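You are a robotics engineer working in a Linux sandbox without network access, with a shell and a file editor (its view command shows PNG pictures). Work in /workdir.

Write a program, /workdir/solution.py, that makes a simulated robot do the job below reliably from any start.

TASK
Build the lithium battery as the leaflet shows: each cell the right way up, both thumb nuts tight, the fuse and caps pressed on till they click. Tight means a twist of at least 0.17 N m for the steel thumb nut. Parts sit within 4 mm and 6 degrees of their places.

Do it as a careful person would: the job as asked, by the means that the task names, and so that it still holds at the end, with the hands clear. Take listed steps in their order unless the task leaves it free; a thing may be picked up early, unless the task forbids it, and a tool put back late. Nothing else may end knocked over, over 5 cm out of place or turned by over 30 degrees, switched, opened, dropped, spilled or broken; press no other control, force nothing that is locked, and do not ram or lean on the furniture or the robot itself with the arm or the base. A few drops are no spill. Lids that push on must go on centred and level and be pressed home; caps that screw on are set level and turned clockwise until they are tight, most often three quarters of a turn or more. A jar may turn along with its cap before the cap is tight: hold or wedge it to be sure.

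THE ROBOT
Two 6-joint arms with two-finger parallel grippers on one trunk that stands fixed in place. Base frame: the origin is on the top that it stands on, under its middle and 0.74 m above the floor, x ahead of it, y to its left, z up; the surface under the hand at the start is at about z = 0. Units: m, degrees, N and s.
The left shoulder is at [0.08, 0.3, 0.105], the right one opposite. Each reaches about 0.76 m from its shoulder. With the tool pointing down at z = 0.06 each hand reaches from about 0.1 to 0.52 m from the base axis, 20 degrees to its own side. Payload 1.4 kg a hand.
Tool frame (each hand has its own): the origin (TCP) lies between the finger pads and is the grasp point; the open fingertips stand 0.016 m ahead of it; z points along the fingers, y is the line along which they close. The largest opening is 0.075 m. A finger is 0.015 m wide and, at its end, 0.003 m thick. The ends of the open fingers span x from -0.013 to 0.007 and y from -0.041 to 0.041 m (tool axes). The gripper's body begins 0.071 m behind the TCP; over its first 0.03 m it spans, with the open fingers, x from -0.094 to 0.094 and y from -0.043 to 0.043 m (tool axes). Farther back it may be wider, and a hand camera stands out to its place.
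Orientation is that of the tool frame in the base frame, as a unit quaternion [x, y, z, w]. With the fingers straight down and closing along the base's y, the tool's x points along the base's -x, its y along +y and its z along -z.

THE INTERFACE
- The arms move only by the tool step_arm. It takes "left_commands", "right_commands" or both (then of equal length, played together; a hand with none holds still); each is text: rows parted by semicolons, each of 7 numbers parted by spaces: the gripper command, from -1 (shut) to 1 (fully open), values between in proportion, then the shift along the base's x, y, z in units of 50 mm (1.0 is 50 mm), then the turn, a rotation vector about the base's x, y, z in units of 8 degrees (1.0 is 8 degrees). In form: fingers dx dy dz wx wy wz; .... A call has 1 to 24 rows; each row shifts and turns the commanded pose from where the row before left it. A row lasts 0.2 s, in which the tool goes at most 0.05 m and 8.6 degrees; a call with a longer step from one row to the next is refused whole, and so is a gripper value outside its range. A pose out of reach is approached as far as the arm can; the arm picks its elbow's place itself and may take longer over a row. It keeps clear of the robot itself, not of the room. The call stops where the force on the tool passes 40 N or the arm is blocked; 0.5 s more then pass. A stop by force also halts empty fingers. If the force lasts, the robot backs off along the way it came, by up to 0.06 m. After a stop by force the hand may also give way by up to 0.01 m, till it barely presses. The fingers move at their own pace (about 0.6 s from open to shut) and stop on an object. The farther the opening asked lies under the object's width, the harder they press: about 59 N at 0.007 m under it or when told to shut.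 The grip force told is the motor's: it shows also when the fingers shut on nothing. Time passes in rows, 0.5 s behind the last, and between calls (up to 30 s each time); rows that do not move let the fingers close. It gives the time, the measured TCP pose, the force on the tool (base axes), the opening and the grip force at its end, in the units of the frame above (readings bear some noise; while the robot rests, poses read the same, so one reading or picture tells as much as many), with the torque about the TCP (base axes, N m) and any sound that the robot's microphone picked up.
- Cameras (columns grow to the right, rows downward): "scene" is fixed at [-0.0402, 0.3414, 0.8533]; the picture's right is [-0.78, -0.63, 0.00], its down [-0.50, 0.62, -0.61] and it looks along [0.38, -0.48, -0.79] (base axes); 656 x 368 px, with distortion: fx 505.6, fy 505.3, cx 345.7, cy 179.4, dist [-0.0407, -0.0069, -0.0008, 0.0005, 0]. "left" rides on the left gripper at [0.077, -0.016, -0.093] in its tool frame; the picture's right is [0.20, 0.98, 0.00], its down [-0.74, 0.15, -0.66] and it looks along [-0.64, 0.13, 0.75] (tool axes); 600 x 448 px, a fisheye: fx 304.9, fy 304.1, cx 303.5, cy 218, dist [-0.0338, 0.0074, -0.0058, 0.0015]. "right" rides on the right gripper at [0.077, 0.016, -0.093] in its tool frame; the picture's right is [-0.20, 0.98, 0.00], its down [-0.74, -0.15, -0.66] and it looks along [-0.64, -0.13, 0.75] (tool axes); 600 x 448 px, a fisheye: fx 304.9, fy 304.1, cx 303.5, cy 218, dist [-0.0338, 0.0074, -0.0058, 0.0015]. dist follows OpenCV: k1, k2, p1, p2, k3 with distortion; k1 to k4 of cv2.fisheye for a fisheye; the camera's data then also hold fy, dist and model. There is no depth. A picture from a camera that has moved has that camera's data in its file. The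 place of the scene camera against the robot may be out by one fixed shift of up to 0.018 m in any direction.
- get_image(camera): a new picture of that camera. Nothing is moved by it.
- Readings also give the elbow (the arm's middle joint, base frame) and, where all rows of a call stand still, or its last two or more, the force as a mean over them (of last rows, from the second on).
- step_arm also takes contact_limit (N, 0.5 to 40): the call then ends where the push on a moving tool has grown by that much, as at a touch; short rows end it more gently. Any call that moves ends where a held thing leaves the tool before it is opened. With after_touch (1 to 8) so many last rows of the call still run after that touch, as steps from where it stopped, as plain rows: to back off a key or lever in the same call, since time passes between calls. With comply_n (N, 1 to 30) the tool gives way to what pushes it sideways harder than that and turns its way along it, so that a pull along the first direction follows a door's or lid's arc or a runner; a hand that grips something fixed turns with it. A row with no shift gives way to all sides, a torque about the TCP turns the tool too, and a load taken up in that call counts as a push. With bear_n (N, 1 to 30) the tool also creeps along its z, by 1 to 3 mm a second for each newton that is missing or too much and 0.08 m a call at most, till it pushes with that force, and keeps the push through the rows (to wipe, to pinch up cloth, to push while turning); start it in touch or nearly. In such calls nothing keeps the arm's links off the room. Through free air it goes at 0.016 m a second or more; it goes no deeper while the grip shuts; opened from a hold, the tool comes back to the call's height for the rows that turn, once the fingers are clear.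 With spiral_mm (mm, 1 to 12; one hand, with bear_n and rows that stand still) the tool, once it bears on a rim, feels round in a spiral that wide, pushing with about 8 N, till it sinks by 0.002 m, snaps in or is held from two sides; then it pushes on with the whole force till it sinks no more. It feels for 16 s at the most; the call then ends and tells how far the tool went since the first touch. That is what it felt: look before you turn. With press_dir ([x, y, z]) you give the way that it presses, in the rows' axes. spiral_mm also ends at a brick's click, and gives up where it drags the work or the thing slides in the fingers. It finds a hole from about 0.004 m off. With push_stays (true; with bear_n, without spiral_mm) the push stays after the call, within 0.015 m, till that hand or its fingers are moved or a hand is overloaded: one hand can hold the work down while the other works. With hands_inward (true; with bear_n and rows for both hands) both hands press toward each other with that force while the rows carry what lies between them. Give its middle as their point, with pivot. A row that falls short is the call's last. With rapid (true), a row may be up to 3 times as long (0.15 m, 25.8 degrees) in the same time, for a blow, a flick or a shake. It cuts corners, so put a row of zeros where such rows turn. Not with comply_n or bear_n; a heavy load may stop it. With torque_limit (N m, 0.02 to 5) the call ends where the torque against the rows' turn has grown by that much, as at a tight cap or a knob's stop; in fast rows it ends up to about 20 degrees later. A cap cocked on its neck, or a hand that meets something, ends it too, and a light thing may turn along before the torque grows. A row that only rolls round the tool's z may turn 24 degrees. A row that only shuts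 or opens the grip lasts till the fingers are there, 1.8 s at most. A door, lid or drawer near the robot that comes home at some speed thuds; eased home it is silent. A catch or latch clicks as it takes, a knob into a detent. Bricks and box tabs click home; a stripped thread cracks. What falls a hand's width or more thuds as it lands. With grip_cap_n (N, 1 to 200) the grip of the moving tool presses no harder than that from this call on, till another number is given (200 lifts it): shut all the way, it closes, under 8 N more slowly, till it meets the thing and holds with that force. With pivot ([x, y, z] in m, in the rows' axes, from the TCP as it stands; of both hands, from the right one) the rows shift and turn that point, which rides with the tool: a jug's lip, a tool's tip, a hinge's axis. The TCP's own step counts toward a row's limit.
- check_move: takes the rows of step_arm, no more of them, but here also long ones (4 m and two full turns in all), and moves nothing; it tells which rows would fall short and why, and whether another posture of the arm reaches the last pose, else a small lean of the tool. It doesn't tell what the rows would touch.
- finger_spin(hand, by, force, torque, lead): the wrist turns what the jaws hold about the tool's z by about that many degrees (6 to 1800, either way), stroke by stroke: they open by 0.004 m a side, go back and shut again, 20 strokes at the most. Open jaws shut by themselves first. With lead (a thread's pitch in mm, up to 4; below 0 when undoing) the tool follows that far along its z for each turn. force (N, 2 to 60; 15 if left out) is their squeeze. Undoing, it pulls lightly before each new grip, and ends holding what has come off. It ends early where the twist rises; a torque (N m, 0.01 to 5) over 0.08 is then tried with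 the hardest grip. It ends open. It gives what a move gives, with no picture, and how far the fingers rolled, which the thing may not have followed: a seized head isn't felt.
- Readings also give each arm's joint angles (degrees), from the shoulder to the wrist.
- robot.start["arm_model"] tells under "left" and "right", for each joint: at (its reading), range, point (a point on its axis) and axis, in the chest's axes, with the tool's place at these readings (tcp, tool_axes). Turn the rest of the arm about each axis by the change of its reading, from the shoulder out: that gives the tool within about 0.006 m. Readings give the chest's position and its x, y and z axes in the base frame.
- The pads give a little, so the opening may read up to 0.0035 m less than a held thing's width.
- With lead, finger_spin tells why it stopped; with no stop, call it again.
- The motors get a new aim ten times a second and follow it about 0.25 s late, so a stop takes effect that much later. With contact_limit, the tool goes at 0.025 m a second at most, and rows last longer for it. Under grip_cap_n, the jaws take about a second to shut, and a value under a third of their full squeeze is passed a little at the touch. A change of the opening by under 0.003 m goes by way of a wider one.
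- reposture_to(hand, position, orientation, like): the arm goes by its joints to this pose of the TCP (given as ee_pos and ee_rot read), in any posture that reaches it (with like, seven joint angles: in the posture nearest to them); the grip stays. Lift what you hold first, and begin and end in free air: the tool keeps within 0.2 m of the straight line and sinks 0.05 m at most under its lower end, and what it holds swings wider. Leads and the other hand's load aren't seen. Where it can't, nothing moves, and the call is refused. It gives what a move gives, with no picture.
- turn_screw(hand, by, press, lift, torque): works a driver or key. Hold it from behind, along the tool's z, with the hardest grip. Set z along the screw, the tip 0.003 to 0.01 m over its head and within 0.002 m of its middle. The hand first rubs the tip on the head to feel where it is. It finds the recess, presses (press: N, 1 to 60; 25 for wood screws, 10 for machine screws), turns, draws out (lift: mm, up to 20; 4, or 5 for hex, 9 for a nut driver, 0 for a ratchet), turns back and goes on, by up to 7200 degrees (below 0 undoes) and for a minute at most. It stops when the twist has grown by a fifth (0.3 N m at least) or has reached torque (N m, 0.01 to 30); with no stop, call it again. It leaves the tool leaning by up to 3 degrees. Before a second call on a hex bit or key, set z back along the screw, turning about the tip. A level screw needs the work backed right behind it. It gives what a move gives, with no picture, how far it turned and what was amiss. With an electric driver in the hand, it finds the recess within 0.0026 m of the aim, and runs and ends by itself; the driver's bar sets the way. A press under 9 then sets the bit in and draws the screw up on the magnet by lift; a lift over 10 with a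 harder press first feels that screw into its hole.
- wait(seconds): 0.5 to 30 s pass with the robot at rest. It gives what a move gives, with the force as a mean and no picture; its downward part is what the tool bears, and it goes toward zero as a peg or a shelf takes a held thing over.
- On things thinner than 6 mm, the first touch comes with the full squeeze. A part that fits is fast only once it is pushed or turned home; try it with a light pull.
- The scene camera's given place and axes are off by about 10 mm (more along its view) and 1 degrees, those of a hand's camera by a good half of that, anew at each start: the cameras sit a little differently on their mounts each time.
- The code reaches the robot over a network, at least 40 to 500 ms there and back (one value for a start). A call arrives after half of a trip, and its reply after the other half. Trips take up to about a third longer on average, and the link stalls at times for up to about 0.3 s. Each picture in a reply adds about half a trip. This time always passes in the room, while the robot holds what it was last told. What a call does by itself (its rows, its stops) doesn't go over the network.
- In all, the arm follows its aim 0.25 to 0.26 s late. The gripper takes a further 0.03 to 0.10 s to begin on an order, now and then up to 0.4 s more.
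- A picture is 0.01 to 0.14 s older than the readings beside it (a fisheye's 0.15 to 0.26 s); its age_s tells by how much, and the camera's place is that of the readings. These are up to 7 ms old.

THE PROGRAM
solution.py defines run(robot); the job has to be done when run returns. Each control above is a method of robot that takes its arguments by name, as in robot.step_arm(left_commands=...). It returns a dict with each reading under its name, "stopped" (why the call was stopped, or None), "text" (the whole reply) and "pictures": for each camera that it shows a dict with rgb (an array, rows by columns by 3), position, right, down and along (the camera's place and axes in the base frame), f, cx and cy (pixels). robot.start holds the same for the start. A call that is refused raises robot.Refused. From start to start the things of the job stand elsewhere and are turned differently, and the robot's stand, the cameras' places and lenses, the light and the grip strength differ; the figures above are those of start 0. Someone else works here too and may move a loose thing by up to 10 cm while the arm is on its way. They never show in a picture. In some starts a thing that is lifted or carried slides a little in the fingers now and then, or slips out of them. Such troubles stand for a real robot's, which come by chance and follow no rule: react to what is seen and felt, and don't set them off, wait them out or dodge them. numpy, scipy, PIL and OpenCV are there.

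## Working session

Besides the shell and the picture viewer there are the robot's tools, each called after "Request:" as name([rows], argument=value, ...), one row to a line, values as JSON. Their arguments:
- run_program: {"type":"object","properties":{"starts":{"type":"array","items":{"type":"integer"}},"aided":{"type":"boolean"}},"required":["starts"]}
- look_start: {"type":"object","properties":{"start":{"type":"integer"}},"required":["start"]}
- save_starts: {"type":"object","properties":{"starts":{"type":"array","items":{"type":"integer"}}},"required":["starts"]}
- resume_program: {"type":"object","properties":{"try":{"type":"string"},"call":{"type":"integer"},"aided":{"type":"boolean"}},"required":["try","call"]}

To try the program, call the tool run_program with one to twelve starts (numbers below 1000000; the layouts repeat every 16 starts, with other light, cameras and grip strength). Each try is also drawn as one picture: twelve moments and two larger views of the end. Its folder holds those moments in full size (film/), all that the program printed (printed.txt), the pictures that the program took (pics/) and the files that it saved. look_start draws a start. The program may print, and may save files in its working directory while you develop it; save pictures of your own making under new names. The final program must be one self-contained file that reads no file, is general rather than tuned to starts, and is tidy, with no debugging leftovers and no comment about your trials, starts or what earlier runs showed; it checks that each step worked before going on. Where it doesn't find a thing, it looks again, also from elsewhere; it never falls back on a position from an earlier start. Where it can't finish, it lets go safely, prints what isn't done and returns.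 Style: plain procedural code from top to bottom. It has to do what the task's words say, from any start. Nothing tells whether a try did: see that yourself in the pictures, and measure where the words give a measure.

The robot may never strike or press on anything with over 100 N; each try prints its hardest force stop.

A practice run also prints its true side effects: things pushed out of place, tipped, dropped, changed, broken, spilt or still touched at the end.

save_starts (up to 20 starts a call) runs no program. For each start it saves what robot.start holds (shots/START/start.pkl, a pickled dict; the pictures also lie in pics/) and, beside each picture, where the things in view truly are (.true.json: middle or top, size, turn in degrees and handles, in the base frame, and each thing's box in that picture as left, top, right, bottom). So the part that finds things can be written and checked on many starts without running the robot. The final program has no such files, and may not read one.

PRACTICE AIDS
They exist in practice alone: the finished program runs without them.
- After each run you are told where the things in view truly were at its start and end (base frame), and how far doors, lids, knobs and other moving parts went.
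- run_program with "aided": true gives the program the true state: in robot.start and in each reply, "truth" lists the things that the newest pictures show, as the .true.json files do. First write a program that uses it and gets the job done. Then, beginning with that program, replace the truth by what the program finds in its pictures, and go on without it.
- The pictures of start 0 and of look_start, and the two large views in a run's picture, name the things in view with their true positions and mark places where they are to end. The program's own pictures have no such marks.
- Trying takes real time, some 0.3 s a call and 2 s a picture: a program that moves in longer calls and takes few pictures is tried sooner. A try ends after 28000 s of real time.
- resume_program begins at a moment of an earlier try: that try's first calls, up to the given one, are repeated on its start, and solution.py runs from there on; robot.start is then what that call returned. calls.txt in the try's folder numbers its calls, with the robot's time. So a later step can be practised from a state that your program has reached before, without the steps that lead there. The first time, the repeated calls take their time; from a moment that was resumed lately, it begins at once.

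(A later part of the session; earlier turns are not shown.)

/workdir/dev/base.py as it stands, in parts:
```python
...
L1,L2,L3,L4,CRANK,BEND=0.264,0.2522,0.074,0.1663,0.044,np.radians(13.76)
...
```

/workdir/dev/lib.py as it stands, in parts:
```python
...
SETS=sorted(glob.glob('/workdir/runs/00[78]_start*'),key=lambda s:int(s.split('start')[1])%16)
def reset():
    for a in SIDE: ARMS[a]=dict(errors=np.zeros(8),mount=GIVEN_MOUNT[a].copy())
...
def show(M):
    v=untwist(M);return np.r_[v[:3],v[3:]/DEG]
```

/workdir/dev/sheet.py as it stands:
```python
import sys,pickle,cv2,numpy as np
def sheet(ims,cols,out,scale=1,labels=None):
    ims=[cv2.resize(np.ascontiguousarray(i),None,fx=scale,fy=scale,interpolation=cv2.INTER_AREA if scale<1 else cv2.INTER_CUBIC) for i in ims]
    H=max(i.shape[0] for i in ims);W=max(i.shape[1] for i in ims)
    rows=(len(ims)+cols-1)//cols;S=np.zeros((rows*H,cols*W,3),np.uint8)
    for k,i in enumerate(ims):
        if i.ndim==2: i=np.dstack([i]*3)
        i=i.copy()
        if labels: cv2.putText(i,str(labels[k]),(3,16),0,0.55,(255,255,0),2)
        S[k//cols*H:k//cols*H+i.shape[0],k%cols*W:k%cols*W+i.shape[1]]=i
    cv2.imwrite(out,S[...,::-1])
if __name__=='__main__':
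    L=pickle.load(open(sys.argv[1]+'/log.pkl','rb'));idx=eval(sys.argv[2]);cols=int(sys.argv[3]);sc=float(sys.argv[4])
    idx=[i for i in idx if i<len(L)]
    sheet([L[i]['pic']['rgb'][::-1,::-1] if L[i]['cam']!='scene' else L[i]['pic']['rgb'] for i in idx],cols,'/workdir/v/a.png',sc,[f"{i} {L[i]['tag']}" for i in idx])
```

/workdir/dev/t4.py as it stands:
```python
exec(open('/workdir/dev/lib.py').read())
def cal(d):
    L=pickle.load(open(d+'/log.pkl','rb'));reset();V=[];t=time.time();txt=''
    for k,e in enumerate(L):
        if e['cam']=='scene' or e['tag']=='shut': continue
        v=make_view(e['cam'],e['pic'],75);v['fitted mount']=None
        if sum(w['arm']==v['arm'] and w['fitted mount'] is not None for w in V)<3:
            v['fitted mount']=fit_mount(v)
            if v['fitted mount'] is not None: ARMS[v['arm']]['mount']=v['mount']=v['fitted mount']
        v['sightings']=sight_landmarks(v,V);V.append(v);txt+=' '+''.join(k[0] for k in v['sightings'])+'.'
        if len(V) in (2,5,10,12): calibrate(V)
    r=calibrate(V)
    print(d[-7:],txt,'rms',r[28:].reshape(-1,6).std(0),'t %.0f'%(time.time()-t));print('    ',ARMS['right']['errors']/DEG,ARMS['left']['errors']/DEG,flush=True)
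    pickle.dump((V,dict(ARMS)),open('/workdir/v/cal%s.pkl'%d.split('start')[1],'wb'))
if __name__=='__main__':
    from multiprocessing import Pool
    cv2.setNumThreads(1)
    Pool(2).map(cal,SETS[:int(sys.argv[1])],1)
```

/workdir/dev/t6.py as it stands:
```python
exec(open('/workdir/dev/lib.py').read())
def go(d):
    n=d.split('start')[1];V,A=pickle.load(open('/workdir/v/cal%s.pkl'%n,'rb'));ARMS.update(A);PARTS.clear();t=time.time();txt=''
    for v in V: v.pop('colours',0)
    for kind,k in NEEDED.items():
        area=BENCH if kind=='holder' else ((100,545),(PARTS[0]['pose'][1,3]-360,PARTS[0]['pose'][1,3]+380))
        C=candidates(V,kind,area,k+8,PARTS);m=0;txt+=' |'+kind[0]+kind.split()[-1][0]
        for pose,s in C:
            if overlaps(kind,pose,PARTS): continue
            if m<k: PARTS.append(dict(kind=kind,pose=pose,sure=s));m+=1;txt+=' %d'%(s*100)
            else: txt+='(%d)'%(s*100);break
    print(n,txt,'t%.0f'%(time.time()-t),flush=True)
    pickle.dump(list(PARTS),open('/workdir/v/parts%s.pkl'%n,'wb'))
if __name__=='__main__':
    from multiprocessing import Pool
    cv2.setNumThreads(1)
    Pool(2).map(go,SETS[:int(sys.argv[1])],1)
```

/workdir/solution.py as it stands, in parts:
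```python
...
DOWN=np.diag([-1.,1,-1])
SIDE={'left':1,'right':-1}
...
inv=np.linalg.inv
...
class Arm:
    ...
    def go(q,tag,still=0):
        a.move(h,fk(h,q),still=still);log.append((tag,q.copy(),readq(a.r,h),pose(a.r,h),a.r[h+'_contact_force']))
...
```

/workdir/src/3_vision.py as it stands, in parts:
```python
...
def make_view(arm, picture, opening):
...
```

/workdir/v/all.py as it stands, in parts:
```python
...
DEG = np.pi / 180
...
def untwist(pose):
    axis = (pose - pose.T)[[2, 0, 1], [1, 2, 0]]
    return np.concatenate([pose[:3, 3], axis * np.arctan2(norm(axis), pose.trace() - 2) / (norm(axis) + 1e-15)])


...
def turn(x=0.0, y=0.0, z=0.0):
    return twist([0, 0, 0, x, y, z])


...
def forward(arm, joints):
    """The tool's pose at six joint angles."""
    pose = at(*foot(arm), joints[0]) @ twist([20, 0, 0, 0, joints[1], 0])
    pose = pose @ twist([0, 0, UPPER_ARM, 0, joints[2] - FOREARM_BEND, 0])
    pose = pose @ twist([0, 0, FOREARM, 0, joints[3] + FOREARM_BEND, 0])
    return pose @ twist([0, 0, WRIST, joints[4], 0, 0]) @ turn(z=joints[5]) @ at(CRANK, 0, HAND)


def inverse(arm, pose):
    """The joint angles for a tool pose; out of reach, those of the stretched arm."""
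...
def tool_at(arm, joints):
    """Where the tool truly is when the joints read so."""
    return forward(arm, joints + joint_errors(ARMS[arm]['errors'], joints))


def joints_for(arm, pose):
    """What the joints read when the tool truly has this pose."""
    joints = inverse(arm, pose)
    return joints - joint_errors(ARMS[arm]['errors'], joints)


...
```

View /workdir/v/a.png

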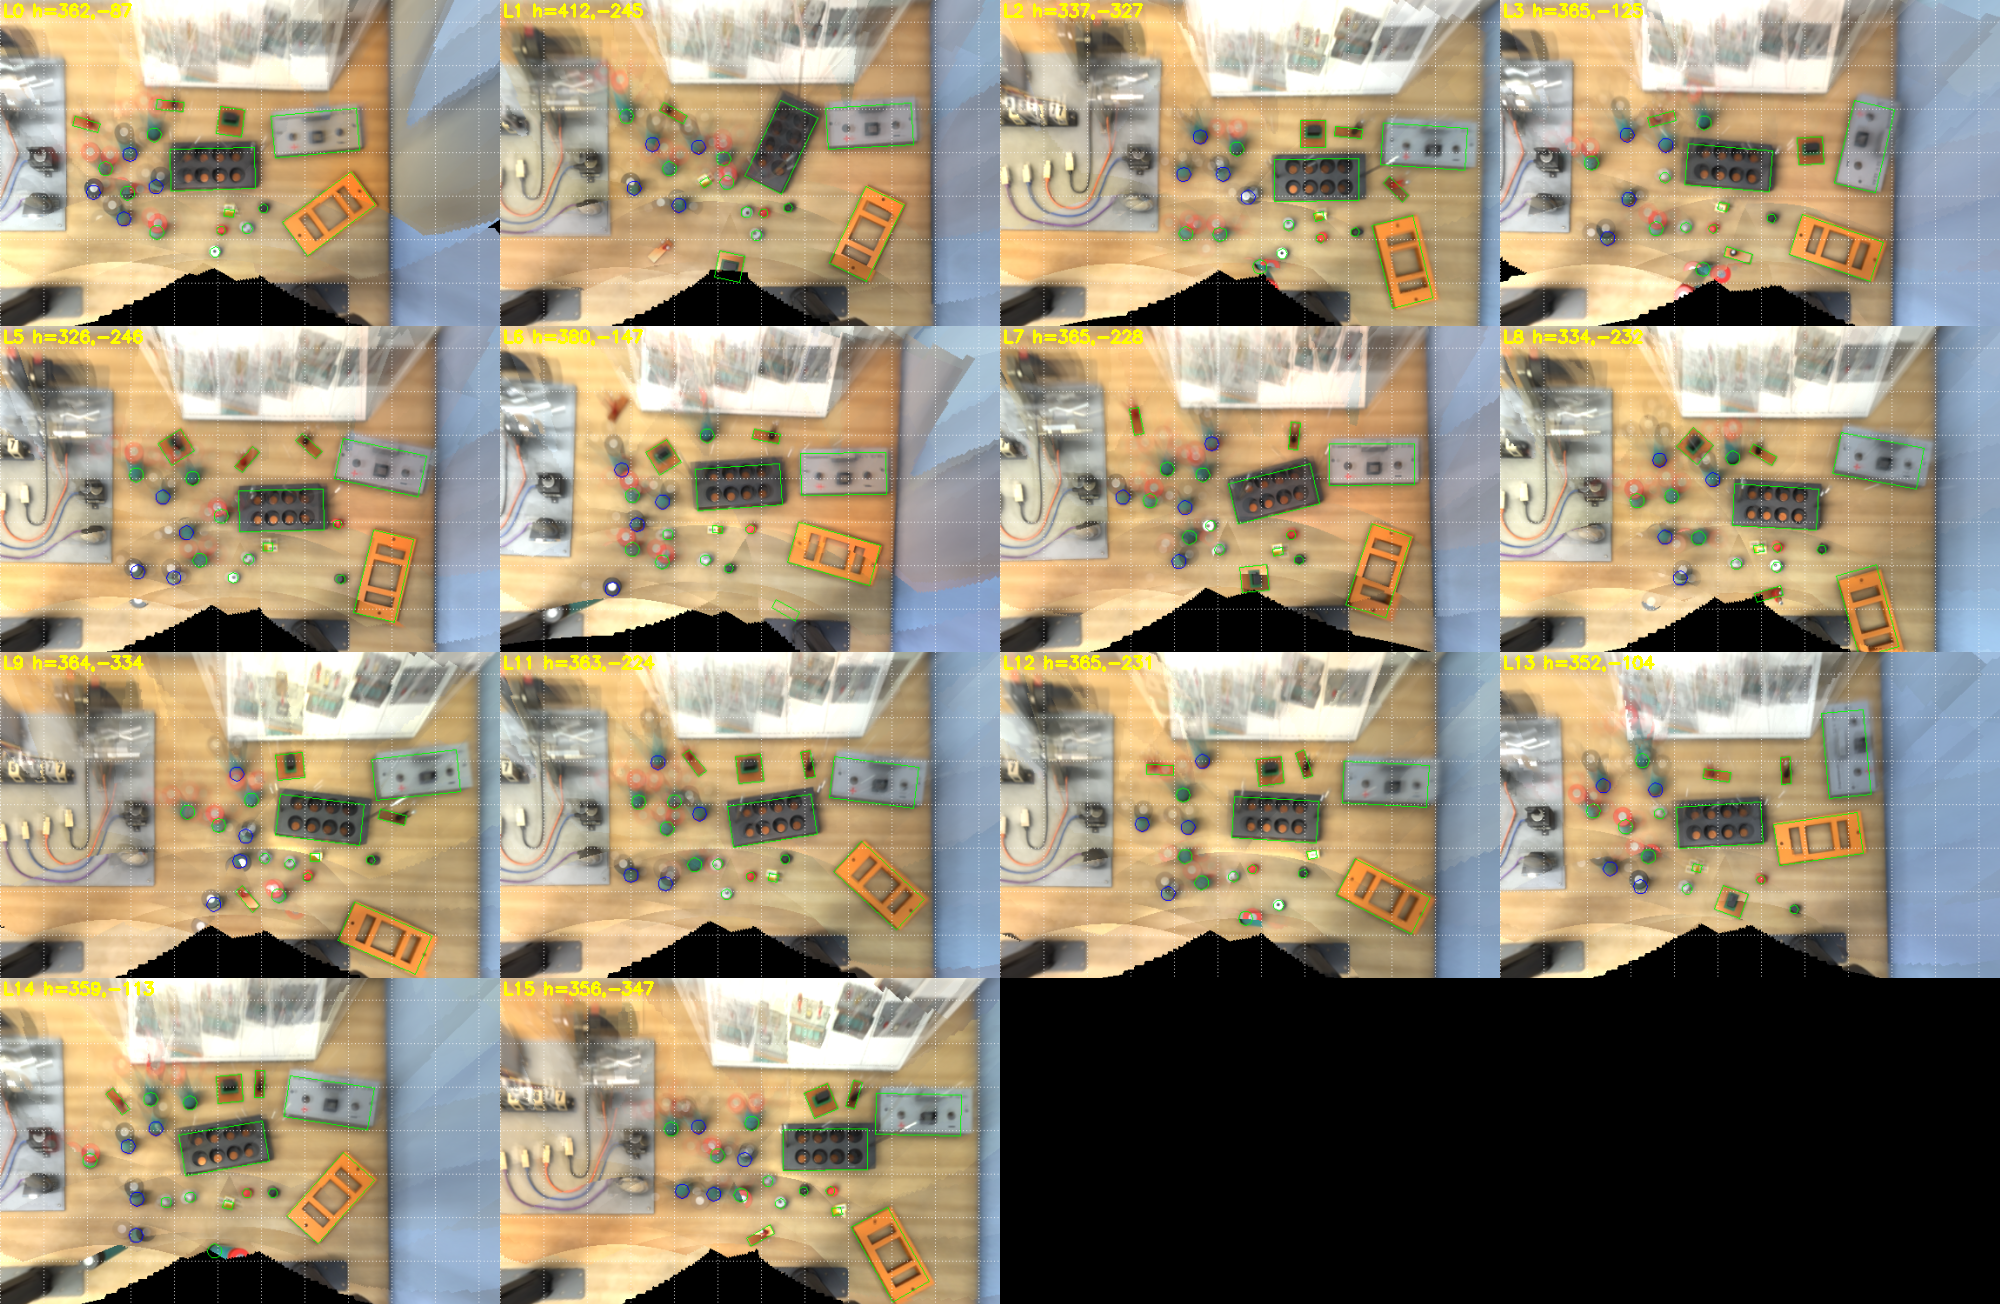

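```bash
cd /workdir
cat dev/e3.py; python3 - <<'E'
import pickle,numpy as np
L=pickle.load(open('/workdir/runs/008_start32/log.pkl','rb'));e=L[3]
print({k:v for k,v in e['pic'].items() if k!='rgb'});print({k:v for k,v in e['r'].items() if k.startswith('right') or k in('t','sound','sounds')});print(e['r'].keys());print(e['r']['text'])
s=pickle.load(open('/workdir/shots/0/start.pkl','rb'));print([(j['range']) for j in s['arm_model']['right']['joints']] if 'joints' in s['arm_model']['right'] else s['arm_model']['right'])
E
```

```text
def run(robot):
    a=Arm(robot);h='right';rng=np.random.default_rng(1);log=[]
    M=tool([0.36,-0.2,0.15],20,12);a.move(h,M,still=2);q=ik(h,M)
    def go(q,tag,still=0):
        a.move(h,fk(h,q),still=still);log.append((tag,q.copy(),readq(a.r,h),pose(a.r,h),a.r[h+'_contact_force']))
    for s in (1,-1,1):
        for k in range(10):
            q=q+s*rad(0.25)*np.array([1,1,1,1,1,1]);go(q,'ramp')
    for k in range(25):
        q=q+rad(rng.choice([-1,1],6)*rng.uniform(0.3,2,6));go(q,'rand')
        if k%5==0: go(q,'hold',2)
    for k in range(8):
        q=q+rad(rng.choice([-1,1],6)*rng.uniform(0.3,2,6));go(q,'pre')
        A=(1.4,-1.2,1.0,-0.85,0.7,-0.6,0.5,-0.4) if k%2 else (1.3,1.3,-1.0,-1.0,0.8,0.8,-0.6,-0.6,0.45,0.45,-0.3,-0.3)
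        a.move(h,*[fk(h,q+rad(x)*np.array([1,1,-1,1,1,1])) for x in A+(0,)]);log.append((f'dith{k%2}',q.copy(),readq(a.r,h),pose(a.r,h),a.r[h+'_contact_force']))
    pickle.dump(log,open('log.pkl','wb'))
{'position': array([ 0.2733, -0.2608,  0.2567]), 'right': array([0.2024, 0.9792, 0.0125]), 'down': array([ 0.6924, -0.1522,  0.7052]), 'along': array([ 0.6924, -0.1342, -0.7089]), 'f': 304.9, 'cx': 303.5, 'cy': 218.0, 'fy': 304.1, 'dist': array([-0.0338,  0.0074, -0.0058,  0.0015]), 'model': 'fisheye', 'age_s': 0.197}
{'t': 9.4, 'right_ee_pos': [0.3568, -0.2773, 0.1689], 'right_ee_rot': [0.001, 0.999, -0.001, 0.034], 'right_contact_force': [-1.0, 0.6, -0.9], 'right_mean force': [-1.35, 0.33, -1.29], 'right_wrist_torque': [-0.01, 0.01, -0.03], 'right_gripper_width': 0.0749, 'right_grip_force': 0.1, 'right_joint angles': [3.9, 12.6, 0.0, 79.9, 83.5, 90.3, 4.0], 'right_elbow': [0.138, -0.2939, 0.3628], "right joints allow a turn about the tool's z of": [120.0, -130.0]}
dict_keys(['stopped', 'text', 't', 'left_ee_pos', 'left_ee_rot', 'left_contact_force', 'left_mean force', 'left_wrist_torque', 'left_gripper_width', 'left_grip_force', 'left_joint angles', 'left_elbow', 'right_ee_pos', 'right_ee_rot', 'right_contact_force', 'right_mean force', 'right_wrist_torque', 'right_gripper_width', 'right_grip_force', 'right_joint angles', 'right_elbow', "right joints allow a turn about the tool's z of", 'chest position', 'chest axes', 'truth'])
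t: 9.4
left_ee_pos: [0.3324, 0.3303, 0.1792]
left_ee_rot: [-0.002, 0.996, 0.003, 0.088]
left_contact_force: [1.1, -0.3, 0.4]
left_mean force: [0.79, -0.36, 1.0]
left_wrist_torque: [0.0, 0.0, 0.0]
left_gripper_width: 0.0749
left_grip_force: 0.0
left_joint angles: [-5.8, 1.9, 0.0, 89.4, 78.7, 89.3, -5.5]
left_elbow: [0.0907, 0.3034, 0.3701]
right_ee_pos: [0.3568, -0.2773, 0.1689]
right_ee_rot: [0.001, 0.999, -0.001, 0.034]
right_contact_force: [-1.0, 0.6, -0.9]
right_mean force: [-1.35, 0.33, -1.29]
right_wrist_torque: [-0.01, 0.01, -0.03]
right_gripper_width: 0.0749
right_grip_force: 0.1
right_joint angles: [3.9, 12.6, 0.0, 79.9, 83.5, 90.3, 4.0]
right_elbow: [0.138, -0.2939, 0.3628]
right joints allow a turn about the tool's z of: [120.0, -130.0]
chest position: [-0.0001, -0.0003, 0.105]
chest axes: [[1.0, 0.0, 0.0], [0.0, 1.0, 0.0], [0.0, 0.0, 1.0]]
{'at': [0.47, 26.21, 0.0, 73.45, 82.63, 89.48, 0.6], 'range': [[-148.0, 173.0], [-88.0, 118.0], [0.0, 0.0], [2.0, 175.0], [-88.0, 88.0], [2.0, 178.0], [-118.0, 118.0]], 'point': [[0.06, -0.3, -0.0409], [0.08, -0.2998, 0.0], [0.08, -0.2998, 0.0], [0.1966, -0.2989, 0.2369], [0.4482, -0.2968, 0.2549], [0.4847, -0.2965, 0.1794], [0.4438, -0.2966, 0.1457]], 'axis': [[0.0, 0.0, 1.0], [-0.0081, 1.0, 0.0], [0.0, 0.0, 0.0], [-0.0081, 1.0, 0.0], [-0.0081, 1.0, 0.0], [-0.9992, -0.0081, 0.04], [-0.0401, 0.0087, -0.9992]], 'slides': [False, False, False, False, False, False, False], 'tcp': [0.3946, -0.2953, 0.0166], 'tool_axes': [[-0.9992, 0.0023, 0.0401], [0.0026, 1.0, 0.0086], [-0.0401, 0.0087, -0.9992]]}
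```

```bash
cd /workdir && cat > src/6_motion.py <<'E'

# ---------------------------------------------------------------- moving an arm
# Friction lets each joint trail its command by a play, to the side it last came from (its heading).
# A joint that is to turn back is therefore first commanded across its play.

PLAY = np.array([0.25, 0.5, 0.45, 0.36, 0.36, 0.32]) * DEG
AT_REST = np.array([0.04, 0.04, 0.05, 0.09, 0.09, 0.15]) * DEG


def note(reply):
    """Takes in the readings of a reply."""
    for arm, state in ARMS.items():
        given = at(*np.multiply(reply[arm + '_ee_pos'], 1000))
        given[:3, :3] = Rotation.from_quat(reply[arm + '_ee_rot']).as_matrix()
        state.update(joints=inverse(arm, given), opening=1000 * reply[arm + '_gripper_width'])
    return reply


def tool_of(arm):
    return tool_at(arm, ARMS[arm]['joints'])


def send(robot, arm, steps, **options):
    """Plays steps (shift and turn in base axes) with the fingers as they are told to be."""
    fingers = 2 * ARMS[arm]['told opening'] / OPEN - 1
    rows = []
    for step in steps:
        count = int(max(norm(step[:3]) / 45, norm(step[3:]) / (8 * DEG))) + 1
        rows += [' '.join(f'{value:.5f}' for value in [fingers, *step[:3] / count / 50, *step[3:] / count / (8 * DEG)])] * count
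    for first in range(0, len(rows), 24):
        reply = note(robot.step_arm(**{arm + '_commands': ';'.join(rows[first:first + 24])}, **options))
        if reply['stopped']:
            ARMS[arm]['heading'] = np.zeros(6)
            break
    return reply


def follow(robot, arm, path, pause=0, **options):
    """Moves through a list of joint readings in one go."""
    state = ARMS[arm]
    start, first_heading = state['joints'], state['heading']
    aim, steps = start, []
    for joints in path:
        moves = np.abs(joints - aim) > AT_REST
        before = forward(arm, aim + state['play'] * state['heading'])
        state['heading'] = np.where(moves, np.sign(joints - aim), state['heading'])
        aim = np.where(moves, joints, aim)
        after = forward(arm, aim + state['play'] * state['heading'])
        steps.append(np.concatenate([after[:3, 3] - before[:3, 3], untwist(after @ inv(before))[3:]]))
    reply = send(robot, arm, steps + [np.zeros(6)] * pause, **options)
    turned_back = (state['heading'] * first_heading < 0) & (np.abs(aim - start) < DEG) & (len(path) == 1)
    short = np.clip((aim - state['joints']) * state['heading'], -0.2 * DEG, 0.2 * DEG)
    state['play'] = np.clip(state['play'] + 0.3 * short * turned_back, 0.5 * PLAY, 1.7 * PLAY)
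    return reply


def miss(pose, goal):
    """How far a pose is from its goal in mm, a degree counting as much as a millimetre."""
    off = untwist(inv(goal) @ pose)
    return norm(off / [1, 1, 1, DEG, DEG, DEG])


def settle(robot, arm, goal, tolerance=0.4, tries=7):
    """Nudges the tool to a pose close by. Returns whether it got there."""
    for _ in range(tries):
        if miss(tool_of(arm), goal) < tolerance:
            return True
        follow(robot, arm, [joints_for(arm, goal)])
    return miss(tool_of(arm), goal) < tolerance

E
cat > dev/mk.py <<'E'
import sys,glob
src=''.join(open(f).read() for f in sorted(glob.glob('/workdir/src/[0-9]*.py')))
open('/workdir/solution.py','w').write(src+''.join('\n\n'+open(f).read() for f in sys.argv[1:]))
E
cat > dev/e4.py <<'E'
import pickle
np.set_printoptions(suppress=True,linewidth=200,precision=2)
def run(robot):
    for a in SIDE: ARMS[a]={'errors':np.zeros(8),'mount':GIVEN_MOUNT[a],'play':PLAY,'heading':np.zeros(6),'told opening':OPEN}
    note(robot.start);a='right';rng=np.random.default_rng(0);log=[]
    for P in (at(330,-200,150,0.3)@turn(y=-12*DEG)@DOWN, at(300,-150,140,-60*DEG)@DOWN, at(380,-100,150,40*DEG)@turn(y=-28*DEG)@DOWN):
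        q0=ARMS[a]['joints'];q1=joints_for(a,P);follow(robot,a,list(np.linspace(q0,q1,8))[1:])
        for k in range(7):
            G=P if k==0 else at(*rng.normal(0,1.2,3))@tool_of(a)@turn(*rng.normal(0,0.3*DEG,3))
            if k in(3,6): G=at(z=-4)@tool_of(a)
            E=[miss(tool_of(a),G)]
            for i in range(6):
                q=ARMS[a]['joints'];h=ARMS[a]['heading'];follow(robot,a,[joints_for(a,G)]);E.append(miss(tool_of(a),G))
                log.append((q,h,joints_for(a,G),ARMS[a]['heading'],ARMS[a]['joints'],ARMS[a]['play']))
                if E[-1]<0.3: break
            print(k,np.array(E),ARMS[a]['play']/DEG)
    pickle.dump(log,open('log.pkl','wb'))
E
python3 dev/mk.py dev/e4.py
```

```text
(no output)
```

Request:
run_program(starts=[0,1])

```text
start 0: the program ran to its end; ended at 128 s after 117 calls; force stops 0; side effects: none; picture: runs/010_start0/film.png
truly, at the start (base frame, m): 
truly, at the end (base frame, m): 
0 [0.45 0.43 0.84 1.75 1.87 1.13 3.23] [0.16 0.55 0.49 0.28 0.3  0.34]
1 [0.82 0.61 0.67 1.62 1.34 1.13 1.32] [0.13 0.55 0.47 0.28 0.32 0.38]
2 [2.15 2.12 1.11 1.45 1.27 1.33 1.65] [0.12 0.55 0.41 0.27 0.3  0.37]
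3 [4.   2.63 0.22] [0.12 0.58 0.41 0.27 0.3  0.37]
4 [1.43 1.28 1.16 2.   1.82 1.31 0.99] [0.15 0.53 0.46 0.3  0.29 0.37]
5 [1.44 1.94 0.87 0.59 0.56 0.74 1.14] [0.15 0.46 0.4  0.26 0.26 0.37]
6 [4.   1.53 1.26 1.53 1.88 0.94 0.79] [0.12 0.58 0.45 0.29 0.26 0.37]
0 [1.75 0.85 1.33 0.96 0.66 0.79 0.63] [0.14 0.57 0.46 0.22 0.24 0.37]
1 [1.44 0.86 0.72 0.65 0.65 1.25 1.71] [0.15 0.51 0.4  0.18 0.23 0.37]
2 [2.03 1.53 0.48 0.7  1.18 0.48 0.4 ] [0.12 0.47 0.31 0.19 0.27 0.35]
3 [4.   2.27 1.08 1.83 1.5  1.23 1.75] [0.12 0.48 0.36 0.18 0.2  0.31]
4 [1.76 0.7  0.37 0.44 0.46 0.9  0.51] [0.13 0.56 0.35 0.27 0.2  0.26]
5 [2.58 0.59 0.47 1.5  2.35 2.   2.06] [0.13 0.58 0.41 0.36 0.2  0.23]
6 [4.   1.04 0.86 1.34 1.5  1.13 1.11] [0.12 0.6  0.4  0.24 0.18 0.26]
0 [3.44 1.59 1.88 1.11 1.65 2.27 0.86] [0.12 0.52 0.41 0.25 0.21 0.3 ]
1 [2.66 1.14 0.7  1.65 1.53 1.05 1.02] [0.12 0.53 0.4  0.24 0.23 0.29]
2 [2.45 0.88 0.38 1.73 1.37 0.92 0.85] [0.12 0.6  0.36 0.22 0.27 0.29]
3 [4.   2.95 0.56 0.74 1.22 1.2  1.04] [0.12 0.64 0.42 0.27 0.24 0.22]
4 [2.03 1.07 0.28] [0.12 0.6  0.42 0.27 0.24 0.23]
5 [1.85 1.52 1.37 0.59 1.26 0.74 0.58] [0.12 0.57 0.44 0.31 0.23 0.16]
6 [4.   1.21 0.29] [0.12 0.57 0.5  0.37 0.23 0.16]

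start 1: the program ran to its end; ended at 145 s after 126 calls; force stops 0; side effects: none; picture: runs/010_start1/film.png
truly, at the start (base frame, m): 
truly, at the end (base frame, m): 
0 [1.49 1.98 1.35 0.83 2.21 1.41 1.25] [0.12 0.5  0.47 0.26 0.22 0.26]
1 [0.82 0.71 0.78 0.79 0.69 0.49 0.71] [0.12 0.53 0.46 0.29 0.18 0.23]
2 [2.15 1.03 0.86 0.69 1.26 0.95 2.41] [0.16 0.56 0.44 0.3  0.24 0.27]
3 [4.   2.65 2.3  1.37 1.02 1.34 0.34] [0.16 0.55 0.47 0.29 0.24 0.2 ]
4 [1.43 0.51 0.7  1.52 1.24 2.08 1.52] [0.12 0.5  0.47 0.33 0.24 0.2 ]
5 [1.44 1.12 0.41 0.42 0.84 0.74 1.08] [0.12 0.47 0.46 0.33 0.22 0.21]
6 [4.   1.61 2.23 0.84 1.6  1.18 1.61] [0.16 0.47 0.46 0.2  0.18 0.21]
0 [2.12 2.16 1.76 1.29 1.57 1.14 0.75] [0.15 0.49 0.44 0.21 0.19 0.19]
1 [1.44 1.93 1.02 1.33 0.22] [0.16 0.53 0.56 0.27 0.19 0.25]
2 [2.03 1.52 1.22 1.19 0.85 0.88 0.76] [0.12 0.51 0.49 0.18 0.25 0.3 ]
3 [4.   0.56 0.41 0.6  0.76 0.78 1.73] [0.17 0.45 0.48 0.19 0.27 0.29]
4 [1.76 1.53 1.09 0.67 0.36 0.42 1.06] [0.14 0.37 0.56 0.22 0.26 0.27]
5 [2.58 2.04 0.61 0.49 1.26 1.26 0.42] [0.12 0.44 0.5  0.18 0.25 0.3 ]
6 [4.   0.87 1.11 1.03 0.92 1.2  1.76] [0.14 0.43 0.59 0.22 0.19 0.24]
0 [1.99 0.8  1.56 1.52 0.7  0.17] [0.14 0.44 0.67 0.22 0.22 0.2 ]
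1 [2.66 0.86 1.05 1.08 1.   0.98 0.5 ] [0.12 0.47 0.68 0.23 0.3  0.25]
2 [2.45 1.07 0.52 3.8  2.15 0.59 1.62] [0.12 0.46 0.55 0.18 0.18 0.22]
3 [4.   1.78 0.5  1.53 1.99 1.6  1.45] [0.12 0.4  0.55 0.23 0.18 0.16]
4 [2.03 1.18 0.48 0.67 0.54 0.32 0.22] [0.13 0.41 0.58 0.23 0.19 0.18]
5 [1.85 2.7  0.59 0.5  0.51 1.43 0.53] [0.13 0.42 0.55 0.24 0.21 0.18]
6 [4.   1.93 4.46 3.2  0.39 2.6  2.38] [0.13 0.37 0.49 0.19 0.21 0.16]
```

```bash
cd /workdir && python3 - <<'E'
import pickle,numpy as np
np.set_printoptions(suppress=True,linewidth=200,precision=2,sign='+',floatmode='fixed')
L=pickle.load(open('runs/010_start0/log.pkl','rb'))
D=np.pi/180;AT=np.array([0.04, 0.04, 0.05, 0.09, 0.09, 0.15])
for i,(q,h,g,h2,q2,pl) in enumerate(L[:26]):
    e=(g-q)/D;c=np.where(abs(e)>AT,e,0)+(h2-h)*L[max(i-1,0)][5]/D
    print(' | '.join('%+.2f %+.2f %+.2f'%(e[j],c[j],(q2-q)[j]/D) for j in range(5)))
E
```

```text
+0.07 +0.07 -0.01 | -0.08 -0.08 -0.02 | +0.08 +0.08 -0.02 | -0.01 +0.00 +0.04 | +0.21 +0.21 -0.00
+0.08 +0.08 +0.17 | -0.05 -0.05 +0.08 | +0.10 +0.10 -0.07 | -0.05 +0.00 +0.03 | +0.21 +0.21 +0.34
-0.08 -0.58 -0.23 | -0.14 -0.14 -0.40 | +0.17 +0.17 +0.69 | -0.09 +0.00 -0.31 | -0.13 -0.85 -0.19
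+0.14 +0.56 +0.29 | +0.26 +1.26 +0.15 | -0.52 -1.42 -0.39 | +0.23 +0.95 +0.46 | +0.06 +0.00 -0.03
-0.14 -0.47 -0.15 | +0.11 +0.11 +0.17 | -0.13 -0.13 -0.15 | -0.23 -0.83 -0.29 | +0.10 +0.78 +0.40
+0.01 +0.00 +0.03 | -0.06 -1.13 -0.01 | +0.02 +0.00 -0.53 | +0.06 +0.00 +0.02 | -0.30 -0.86 -0.24
-0.03 +0.00 -0.08 | -0.11 -0.11 +0.10 | -0.05 -0.05 -0.19 | +0.01 +0.00 +0.07 | +0.03 +0.00 -0.13
+0.05 +0.37 +0.18 | -0.21 -0.21 -0.16 | +0.14 +1.12 +0.08 | -0.06 +0.00 -0.01 | +0.16 +0.76 +0.13
-0.13 -0.38 -0.19 | -0.04 -0.04 -0.18 | +0.06 +0.06 +0.37 | -0.05 +0.00 -0.05 | +0.03 +0.00 +0.11
+0.06 +0.31 +0.18 | +0.14 +1.24 +0.32 | -0.31 -1.32 -0.24 | -0.00 +0.00 +0.04 | -0.08 +0.00 +0.02
-0.12 -0.37 -0.09 | -0.18 -1.17 -0.01 | -0.07 -0.07 -0.23 | -0.04 +0.00 -0.12 | -0.10 -0.72 -0.05
-0.03 +0.00 -0.07 | -0.17 -0.17 -0.60 | +0.16 +1.21 +0.56 | +0.08 +0.00 -0.07 | -0.05 +0.00 -0.02
-0.11 -0.11 -0.09 | +0.19 +1.29 +0.18 | +0.00 +0.00 +0.24 | -0.40 -0.40 -0.22 | -0.39 -0.39 -0.19
-0.01 +0.00 -0.06 | +0.01 +0.00 +0.36 | -0.23 -1.17 -0.48 | -0.18 -0.18 -0.09 | -0.20 -0.20 -0.42
+0.05 +0.32 +0.11 | -0.36 -1.46 -0.59 | +0.25 +1.06 +0.25 | -0.10 -0.10 -0.32 | +0.22 +0.87 +0.24
-0.06 -0.31 -0.15 | +0.23 +1.22 +0.13 | -0.00 +0.00 +0.02 | +0.22 +0.78 +0.44 | -0.02 +0.00 +0.01
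+0.09 +0.34 +0.10 | +0.11 +0.11 +0.33 | -0.02 +0.00 -0.01 | -0.22 -0.66 -0.07 | -0.03 +0.00 +0.09
-0.01 +0.00 +0.17 | -0.23 -1.27 -0.12 | -0.01 +0.00 +0.08 | -0.14 -0.14 -0.12 | -0.12 -0.75 -0.16
+0.00 +0.00 -0.12 | -0.09 -0.09 -0.24 | +1.00 +1.00 +0.61 | -0.92 -0.92 -0.73 | +0.00 +0.00 -0.06
+0.12 +0.12 +0.11 | +0.16 +1.27 +0.07 | +0.39 +0.39 +0.46 | -0.19 -0.19 -0.29 | +0.06 +0.00 +0.09
+0.41 +0.41 +0.23 | +0.03 +0.00 +0.06 | +0.01 +0.00 +0.01 | -0.21 -0.21 -0.08 | +0.51 +1.12 +0.55
+0.19 +0.19 +0.04 | -0.02 +0.00 +0.01 | -0.00 +0.00 +0.17 | -0.13 -0.13 -0.21 | -0.03 +0.00 -0.10
+0.14 +0.14 +0.34 | -0.03 +0.00 +0.08 | -0.18 -0.99 -0.07 | +0.08 +0.00 -0.35 | +0.07 +0.00 +0.12
-0.20 -0.45 -0.13 | -0.11 -1.27 -0.43 | -0.11 -0.11 -0.14 | +0.43 +0.96 +0.32 | -0.05 +0.00 -0.08
-0.07 -0.07 +0.01 | +0.31 +1.35 +0.27 | +0.03 +0.00 -0.15 | +0.12 +0.12 +0.24 | +0.03 +0.00 -0.07
-0.08 -0.08 +0.03 | +0.05 +0.05 +0.28 | +0.19 +1.06 +0.11 | -0.12 -0.72 -0.12 | +0.10 +0.10 +0.19
```

```bash
cd /workdir && cat > dev/t9.py <<'E'
exec(open('/workdir/dev/lib.py').read())
np.set_printoptions(precision=3,sign='+',floatmode='fixed')
for s in (0,1,2):
    L=pickle.load(open(f'runs/009_start{s}/log.pkl','rb'));D=[];P=[]
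    for tag,c,q,M,F in L:
        M=M.copy();M[:3,3]*=1000;D.append((inverse('right',M)-q)/DEG);P.append(show(inv(forward('right',q))@M))
    print(np.std(D,0),np.mean(D,0),np.std(P,0))
L=pickle.load(open(f'runs/009_start0/log.pkl','rb'))
for tag,c,q,M,F in L[:40]:
    M=M.copy();M[:3,3]*=1000
    print(tag,np.round((c-q)/DEG,2),np.round((c-inverse('right',M))/DEG,2))
# camera pose vs joint readings
D=[];E=[]
for d in SETS:
    for e in pickle.load(open(d+'/log.pkl','rb')):
        if e['cam']=='right':
            reset();v=make_view('right',e['pic'],75);q=(np.array(e['r']['right_joint angles'])[[0,1,3,4,5,6]]-[0,0,0,0,90,0])*DEG
            D.append((v['joints']-q)/DEG);E.append(v['tool'][:3,3]-np.array(e['r']['right_ee_pos'])*1000)
print(1.48*np.median(np.abs(D-np.median(D,0)),0),np.median(D,0),1.48*np.median(np.abs(E-np.median(E,0)),0),np.median(E,0))
E
python3 dev/t9.py
```

```text
[+0.048 +0.062 +0.069 +0.062 +0.053 +0.055] [+0.003 +0.012 -0.021 +0.022 +0.002 +0.013] [+0.213 +0.198 +0.155 +0.052 +0.072 +0.062]
[+0.045 +0.059 +0.060 +0.062 +0.055 +0.057] [-0.003 +0.001 -0.005 +0.000 -0.008 -0.001] [+0.196 +0.186 +0.205 +0.055 +0.070 +0.067]
[+0.040 +0.058 +0.064 +0.056 +0.053 +0.060] [-0.003 +0.018 -0.037 +0.022 -0.002 +0.001] [+0.192 +0.200 +0.214 +0.051 +0.069 +0.066]
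ramp [+0.330 -0.330 +0.600 -0.320 +0.730 +0.160] [+0.290 -0.370 +0.600 -0.330 +0.700 +0.160]
ramp [+0.280 -0.180 +0.750 -0.170 +0.580 +0.310] [+0.270 -0.120 +0.760 -0.160 +0.590 +0.280]
ramp [+0.230 +0.070 +0.400 +0.080 +0.330 +0.060] [+0.200 +0.010 +0.470 -0.020 +0.310 +0.130]
ramp [+0.180 +0.320 +0.450 +0.130 +0.380 +0.410] [+0.260 +0.430 +0.340 +0.200 +0.460 +0.310]
ramp [+0.230 +0.570 +0.300 +0.380 +0.530 +0.160] [+0.180 +0.500 +0.380 +0.340 +0.500 +0.120]
ramp [+0.280 +0.320 +0.450 +0.130 +0.480 +0.410] [+0.380 +0.320 +0.400 +0.070 +0.610 +0.550]
ramp [+0.230 +0.370 +0.400 +0.380 +0.730 +0.560] [+0.310 +0.330 +0.430 +0.300 +0.780 +0.590]
ramp [+0.280 +0.220 +0.650 +0.130 +0.780 +0.410] [+0.260 +0.170 +0.730 +0.050 +0.790 +0.430]
ramp [+0.030 +0.370 +0.600 +0.180 +0.330 +0.460] [+0.050 +0.270 +0.770 +0.060 +0.290 +0.480]
ramp [+0.180 +0.220 +0.350 +0.230 +0.380 +0.110] [+0.080 +0.050 +0.490 +0.090 +0.260 +0.030]
ramp [+0.030 -0.030 +0.000 +0.080 +0.230 -0.040] [-0.060 -0.110 +0.140 -0.020 +0.110 -0.110]
ramp [-0.020 -0.280 -0.150 -0.170 -0.020 -0.290] [-0.080 -0.320 -0.150 -0.240 -0.020 -0.370]
ramp [-0.070 -0.530 -0.500 -0.320 -0.170 -0.540] [-0.070 -0.590 -0.390 -0.340 -0.160 -0.580]
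ramp [-0.320 -0.480 -0.750 -0.270 -0.420 -0.490] [-0.330 -0.480 -0.700 -0.220 -0.530 -0.600]
ramp [-0.270 -0.630 -0.500 -0.420 -0.370 -0.240] [-0.220 -0.680 -0.400 -0.520 -0.350 -0.260]
ramp [-0.020 -0.480 -0.550 -0.270 -0.320 -0.190] [+0.000 -0.470 -0.530 -0.260 -0.280 -0.160]
ramp [-0.070 -0.730 -0.400 -0.520 -0.270 -0.040] [-0.070 -0.690 -0.400 -0.510 -0.200 -0.010]
ramp [-0.120 -0.680 -0.450 -0.470 -0.220 -0.290] [-0.130 -0.660 -0.480 -0.470 -0.210 -0.310]
ramp [-0.070 -0.730 -0.200 -0.620 -0.170 -0.140] [-0.030 -0.780 -0.160 -0.690 -0.180 -0.230]
ramp [-0.220 -0.780 -0.350 -0.770 -0.420 -0.390] [-0.170 -0.820 -0.280 -0.800 -0.360 -0.350]
ramp [+0.030 -0.430 -0.100 -0.120 -0.070 -0.140] [-0.010 -0.490 +0.010 -0.220 -0.200 -0.190]
ramp [+0.180 -0.180 +0.150 +0.130 -0.020 +0.110] [+0.100 -0.130 +0.080 +0.190 -0.090 +0.050]
ramp [+0.230 +0.070 +0.000 +0.380 +0.230 +0.360] [+0.300 +0.030 +0.040 +0.380 +0.230 +0.350]
ramp [+0.280 +0.320 +0.250 +0.530 +0.380 +0.510] [+0.290 +0.290 +0.270 +0.520 +0.460 +0.460]
ramp [+0.130 +0.470 -0.100 +0.580 +0.330 +0.360] [+0.150 +0.560 -0.130 +0.650 +0.300 +0.350]
ramp [+0.280 +0.720 -0.050 +0.730 +0.480 +0.510] [+0.300 +0.800 -0.110 +0.760 +0.480 +0.490]
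ramp [+0.230 +0.670 +0.100 +0.480 +0.530 +0.560] [+0.270 +0.580 +0.200 +0.350 +0.530 +0.580]
ramp [+0.280 +0.520 +0.350 +0.330 +0.480 +0.410] [+0.270 +0.570 +0.320 +0.360 +0.500 +0.450]
ramp [+0.230 +0.370 +0.300 +0.380 +0.530 +0.660] [+0.320 +0.360 +0.350 +0.330 +0.570 +0.730]
ramp [+0.380 +0.620 +0.150 +0.530 +0.780 +0.610] [+0.400 +0.610 +0.170 +0.520 +0.760 +0.580]
rand [-0.140 +0.550 -0.030 +0.740 -0.210 -0.230] [-0.100 +0.500 +0.090 +0.670 -0.230 -0.250]
hold [-0.040 +0.550 -0.030 +0.740 -0.210 -0.230] [-0.090 +0.440 +0.070 +0.630 -0.210 -0.240]
rand [-0.100 -0.590 -0.210 +0.910 +0.320 +0.460] [-0.030 -0.510 -0.240 +0.990 +0.290 +0.490]
rand [+0.480 -0.510 +0.250 -0.430 -0.220 +0.580] [+0.410 -0.530 +0.270 -0.440 -0.240 +0.670]
rand [+0.260 -0.410 +0.410 -0.550 -0.460 +0.440] [+0.220 -0.460 +0.450 -0.630 -0.500 +0.460]
rand [+0.050 -0.400 +0.260 +0.260 +0.080 -0.290] [+0.150 -0.420 +0.240 +0.360 +0.200 -0.250]
rand [+0.300 +0.390 +0.630 +0.100 +0.110 +0.180] [+0.220 +0.400 +0.660 +0.140 +0.080 +0.140]
hold [+0.300 +0.390 +0.630 +0.100 +0.110 +0.180] [+0.300 +0.360 +0.680 +0.060 +0.210 +0.220]
rand [+0.040 -1.000 -0.480 -0.470 -0.000 +0.570] [+0.010 -1.000 -0.380 -0.570 -0.000 +0.560]
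rand [-0.030 +0.290 -0.350 +0.170 +0.250 -0.050] [-0.050 +0.290 -0.290 +0.140 +0.330 -0.090]
[+0.093 +0.102 +0.125 +0.065 +0.063 +0.083] [-0.018 +0.034 -0.038 +0.005 +0.013 +0.017] [+0.412 +0.414 +0.187] [+0.097 -0.155 -0.066]
```

```bash
cd /workdir && cat > dev/e5.py <<'E'
import pickle
np.set_printoptions(suppress=True,linewidth=250,precision=2)
def run(robot):
    for a in SIDE: ARMS[a]={'errors':np.zeros(8),'mount':GIVEN_MOUNT[a],'play':PLAY,'heading':np.zeros(6),'told opening':OPEN}
    note(robot.start);a='right'
    P=at(330,-200,150,0.3)@turn(y=-12*DEG)@DOWN
    q0=ARMS[a]['joints'];c=joints_for(a,P);follow(robot,a,list(np.linspace(q0,c,8))[1:])
    def go(*ds):
        nonlocal c
        st=[]
        for d in ds:
            A=forward(a,c);c=c+d;B=forward(a,c);st.append(np.concatenate([B[:3,3]-A[:3,3],untwist(B@inv(A))[3:]]))
        r=send(robot,a,st);q=(np.array(r['right_joint angles'])[[0,1,3,4,5,6]]-[0,0,0,0,90,0])*DEG
        return (q+ARMS[a]['joints'])/2
    for j in (0,1,2,3,4):
        e=np.eye(6)[j]*DEG;qs=go(1.5*e);Q=np.array([go(0.07*e)-qs for k in range(26)])/DEG
        print(j,(Q[:,j]*100).round().astype(int),Q.std(0))
    e=np.array([1,1,-1,1,1,1])*DEG
    for amp in (0.5,):
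        qs=go(1.5*e);Q=[]
        for k in range(20): Q.append((go(amp*e+0.07*e,-2*amp*e,2*amp*e,-1.8*amp*e,1.4*amp*e,-amp*e,0.4*amp*e)-qs)/e)
        print((np.array(Q).T*100).round().astype(int))
E
python3 dev/mk.py dev/e5.py
```

```text
(no output)
```

Request:
run_program(starts=[0,1])

```text
start 0: the program ran to its end; ended at 187 s after 157 calls; force stops 0; side effects: none; picture: runs/011_start0/film.png
truly, at the start (base frame, m): 
truly, at the end (base frame, m): 
0 [  6  19  23  46  44  47  47  47  55  74  76  76  78  84  84  84 106 107 107 107 134 135 135 163 163 164] [0.44 0.04 0.09 0.06 0.02 0.08]
1 [  6   6   6  24  34  34  34  34  51  51  51  51  79  78  77  77  77  77  75 128 139 138 138 138 138 138] [0.07 0.45 0.03 0.04 0.09 0.02]
2 [  2  22  22  40  81  92  93  88  89 112 117 119 115 116 141 148 143 166 167 169 178 175 207 230 233 233] [0.04 0.04 0.63 0.04 0.02 0.03]
3 [ -6  -7  -4  20  19  24  21  20  40  40  40  39  91  91  90  87  87  86 139 139 140 138 129 133 141 141] [0.05 0.02 0.15 0.52 0.03 0.04]
4 [ 17  11  17  17  32  32  43  43  43  43  42 102 102 102 102 102 102 135 135 135 135 135 135 135 182 193] [0.05 0.02 0.03 0.03 0.54 0.07]
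[[ 43  49  43  54  51  66  73  82  75  94 115 103 116 126 135 146 144 162 152 165]
 [ 19  43  41  35  41  50  64  69  73  76  78  83  81  98 111 118 112 121 139 137]
 [ 16  34  31  26  31  35  43  52  54  59  67  67  64  79  80  99  99 101 108 106]
 [  8  35  23  27  41  44  47  61  55  80  80  88  85  94 112 122 122 111 115 130]
 [ 70  76  78 101  87 108 112 117 128 137 155 148 170 151 169 192 192 198 190 211]
 [ 31  33  32  47  45  71  84  93 103 116 132 130 122 143 142 159 157 153 155 157]]

start 1: the program ran to its end; ended at 198 s after 157 calls; force stops 0; side effects: none; picture: runs/011_start1/film.png
truly, at the start (base frame, m): 
truly, at the end (base frame, m): 
0 [  1   5  12  12  17  46  50  51  59  59  68  78  85  88  92  99  99 108 108 111 111 116 137 138 138 160] [0.44 0.06 0.05 0.03 0.04 0.05]
1 [  0  34  33  33  37  37  37  37  88  86  87  87  87  87  87  98  97 143 149 149 149 149 148 147 147 146] [0.05 0.47 0.06 0.07 0.04 0.03]
2 [  3  10  11  14  25  42  51  63  60  60  80  98 103 106 106 107 121 127 142 152 148 149 196 210 203 214] [0.05 0.03 0.63 0.05 0.03 0.03]
3 [  4  39  40  40  40  40  40  39  39  81  86  85 103 102 102 102 102 108 108 106 115 113 113 113 170 170] [0.05 0.03 0.14 0.41 0.05 0.04]
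4 [  0   0   0  61  60  60  60  60  60  60  59  59 108 108 108 108 108 108 108 108 156 156 156 155 155 155] [0.06 0.01 0.03 0.03 0.48 0.06]
[[ 37  28  45  65  60  76  76  76  75  96 106 106 126 117 118 125 129 139 145 137]
 [ 72  79  79  75  81  90  89  87  90 101  97 121 121 132 131 139 142 150 169 168]
 [ 73  82  88  86  91 100  97  96 100 108 105 124 126 131 136 147 151 153 169 174]
 [ 57  65  74  61  84  97  93 102 115 117 131 129 138 142 150 150 159 150 174 171]
 [ 47  58  68  77  95 104  93 109 123 111 132 138 153 152 157 169 178 190 198 182]
 [ 37  44  63  76  87 110  88  88  97  87 108 119 133 125 137 160 169 157 181 166]]
```

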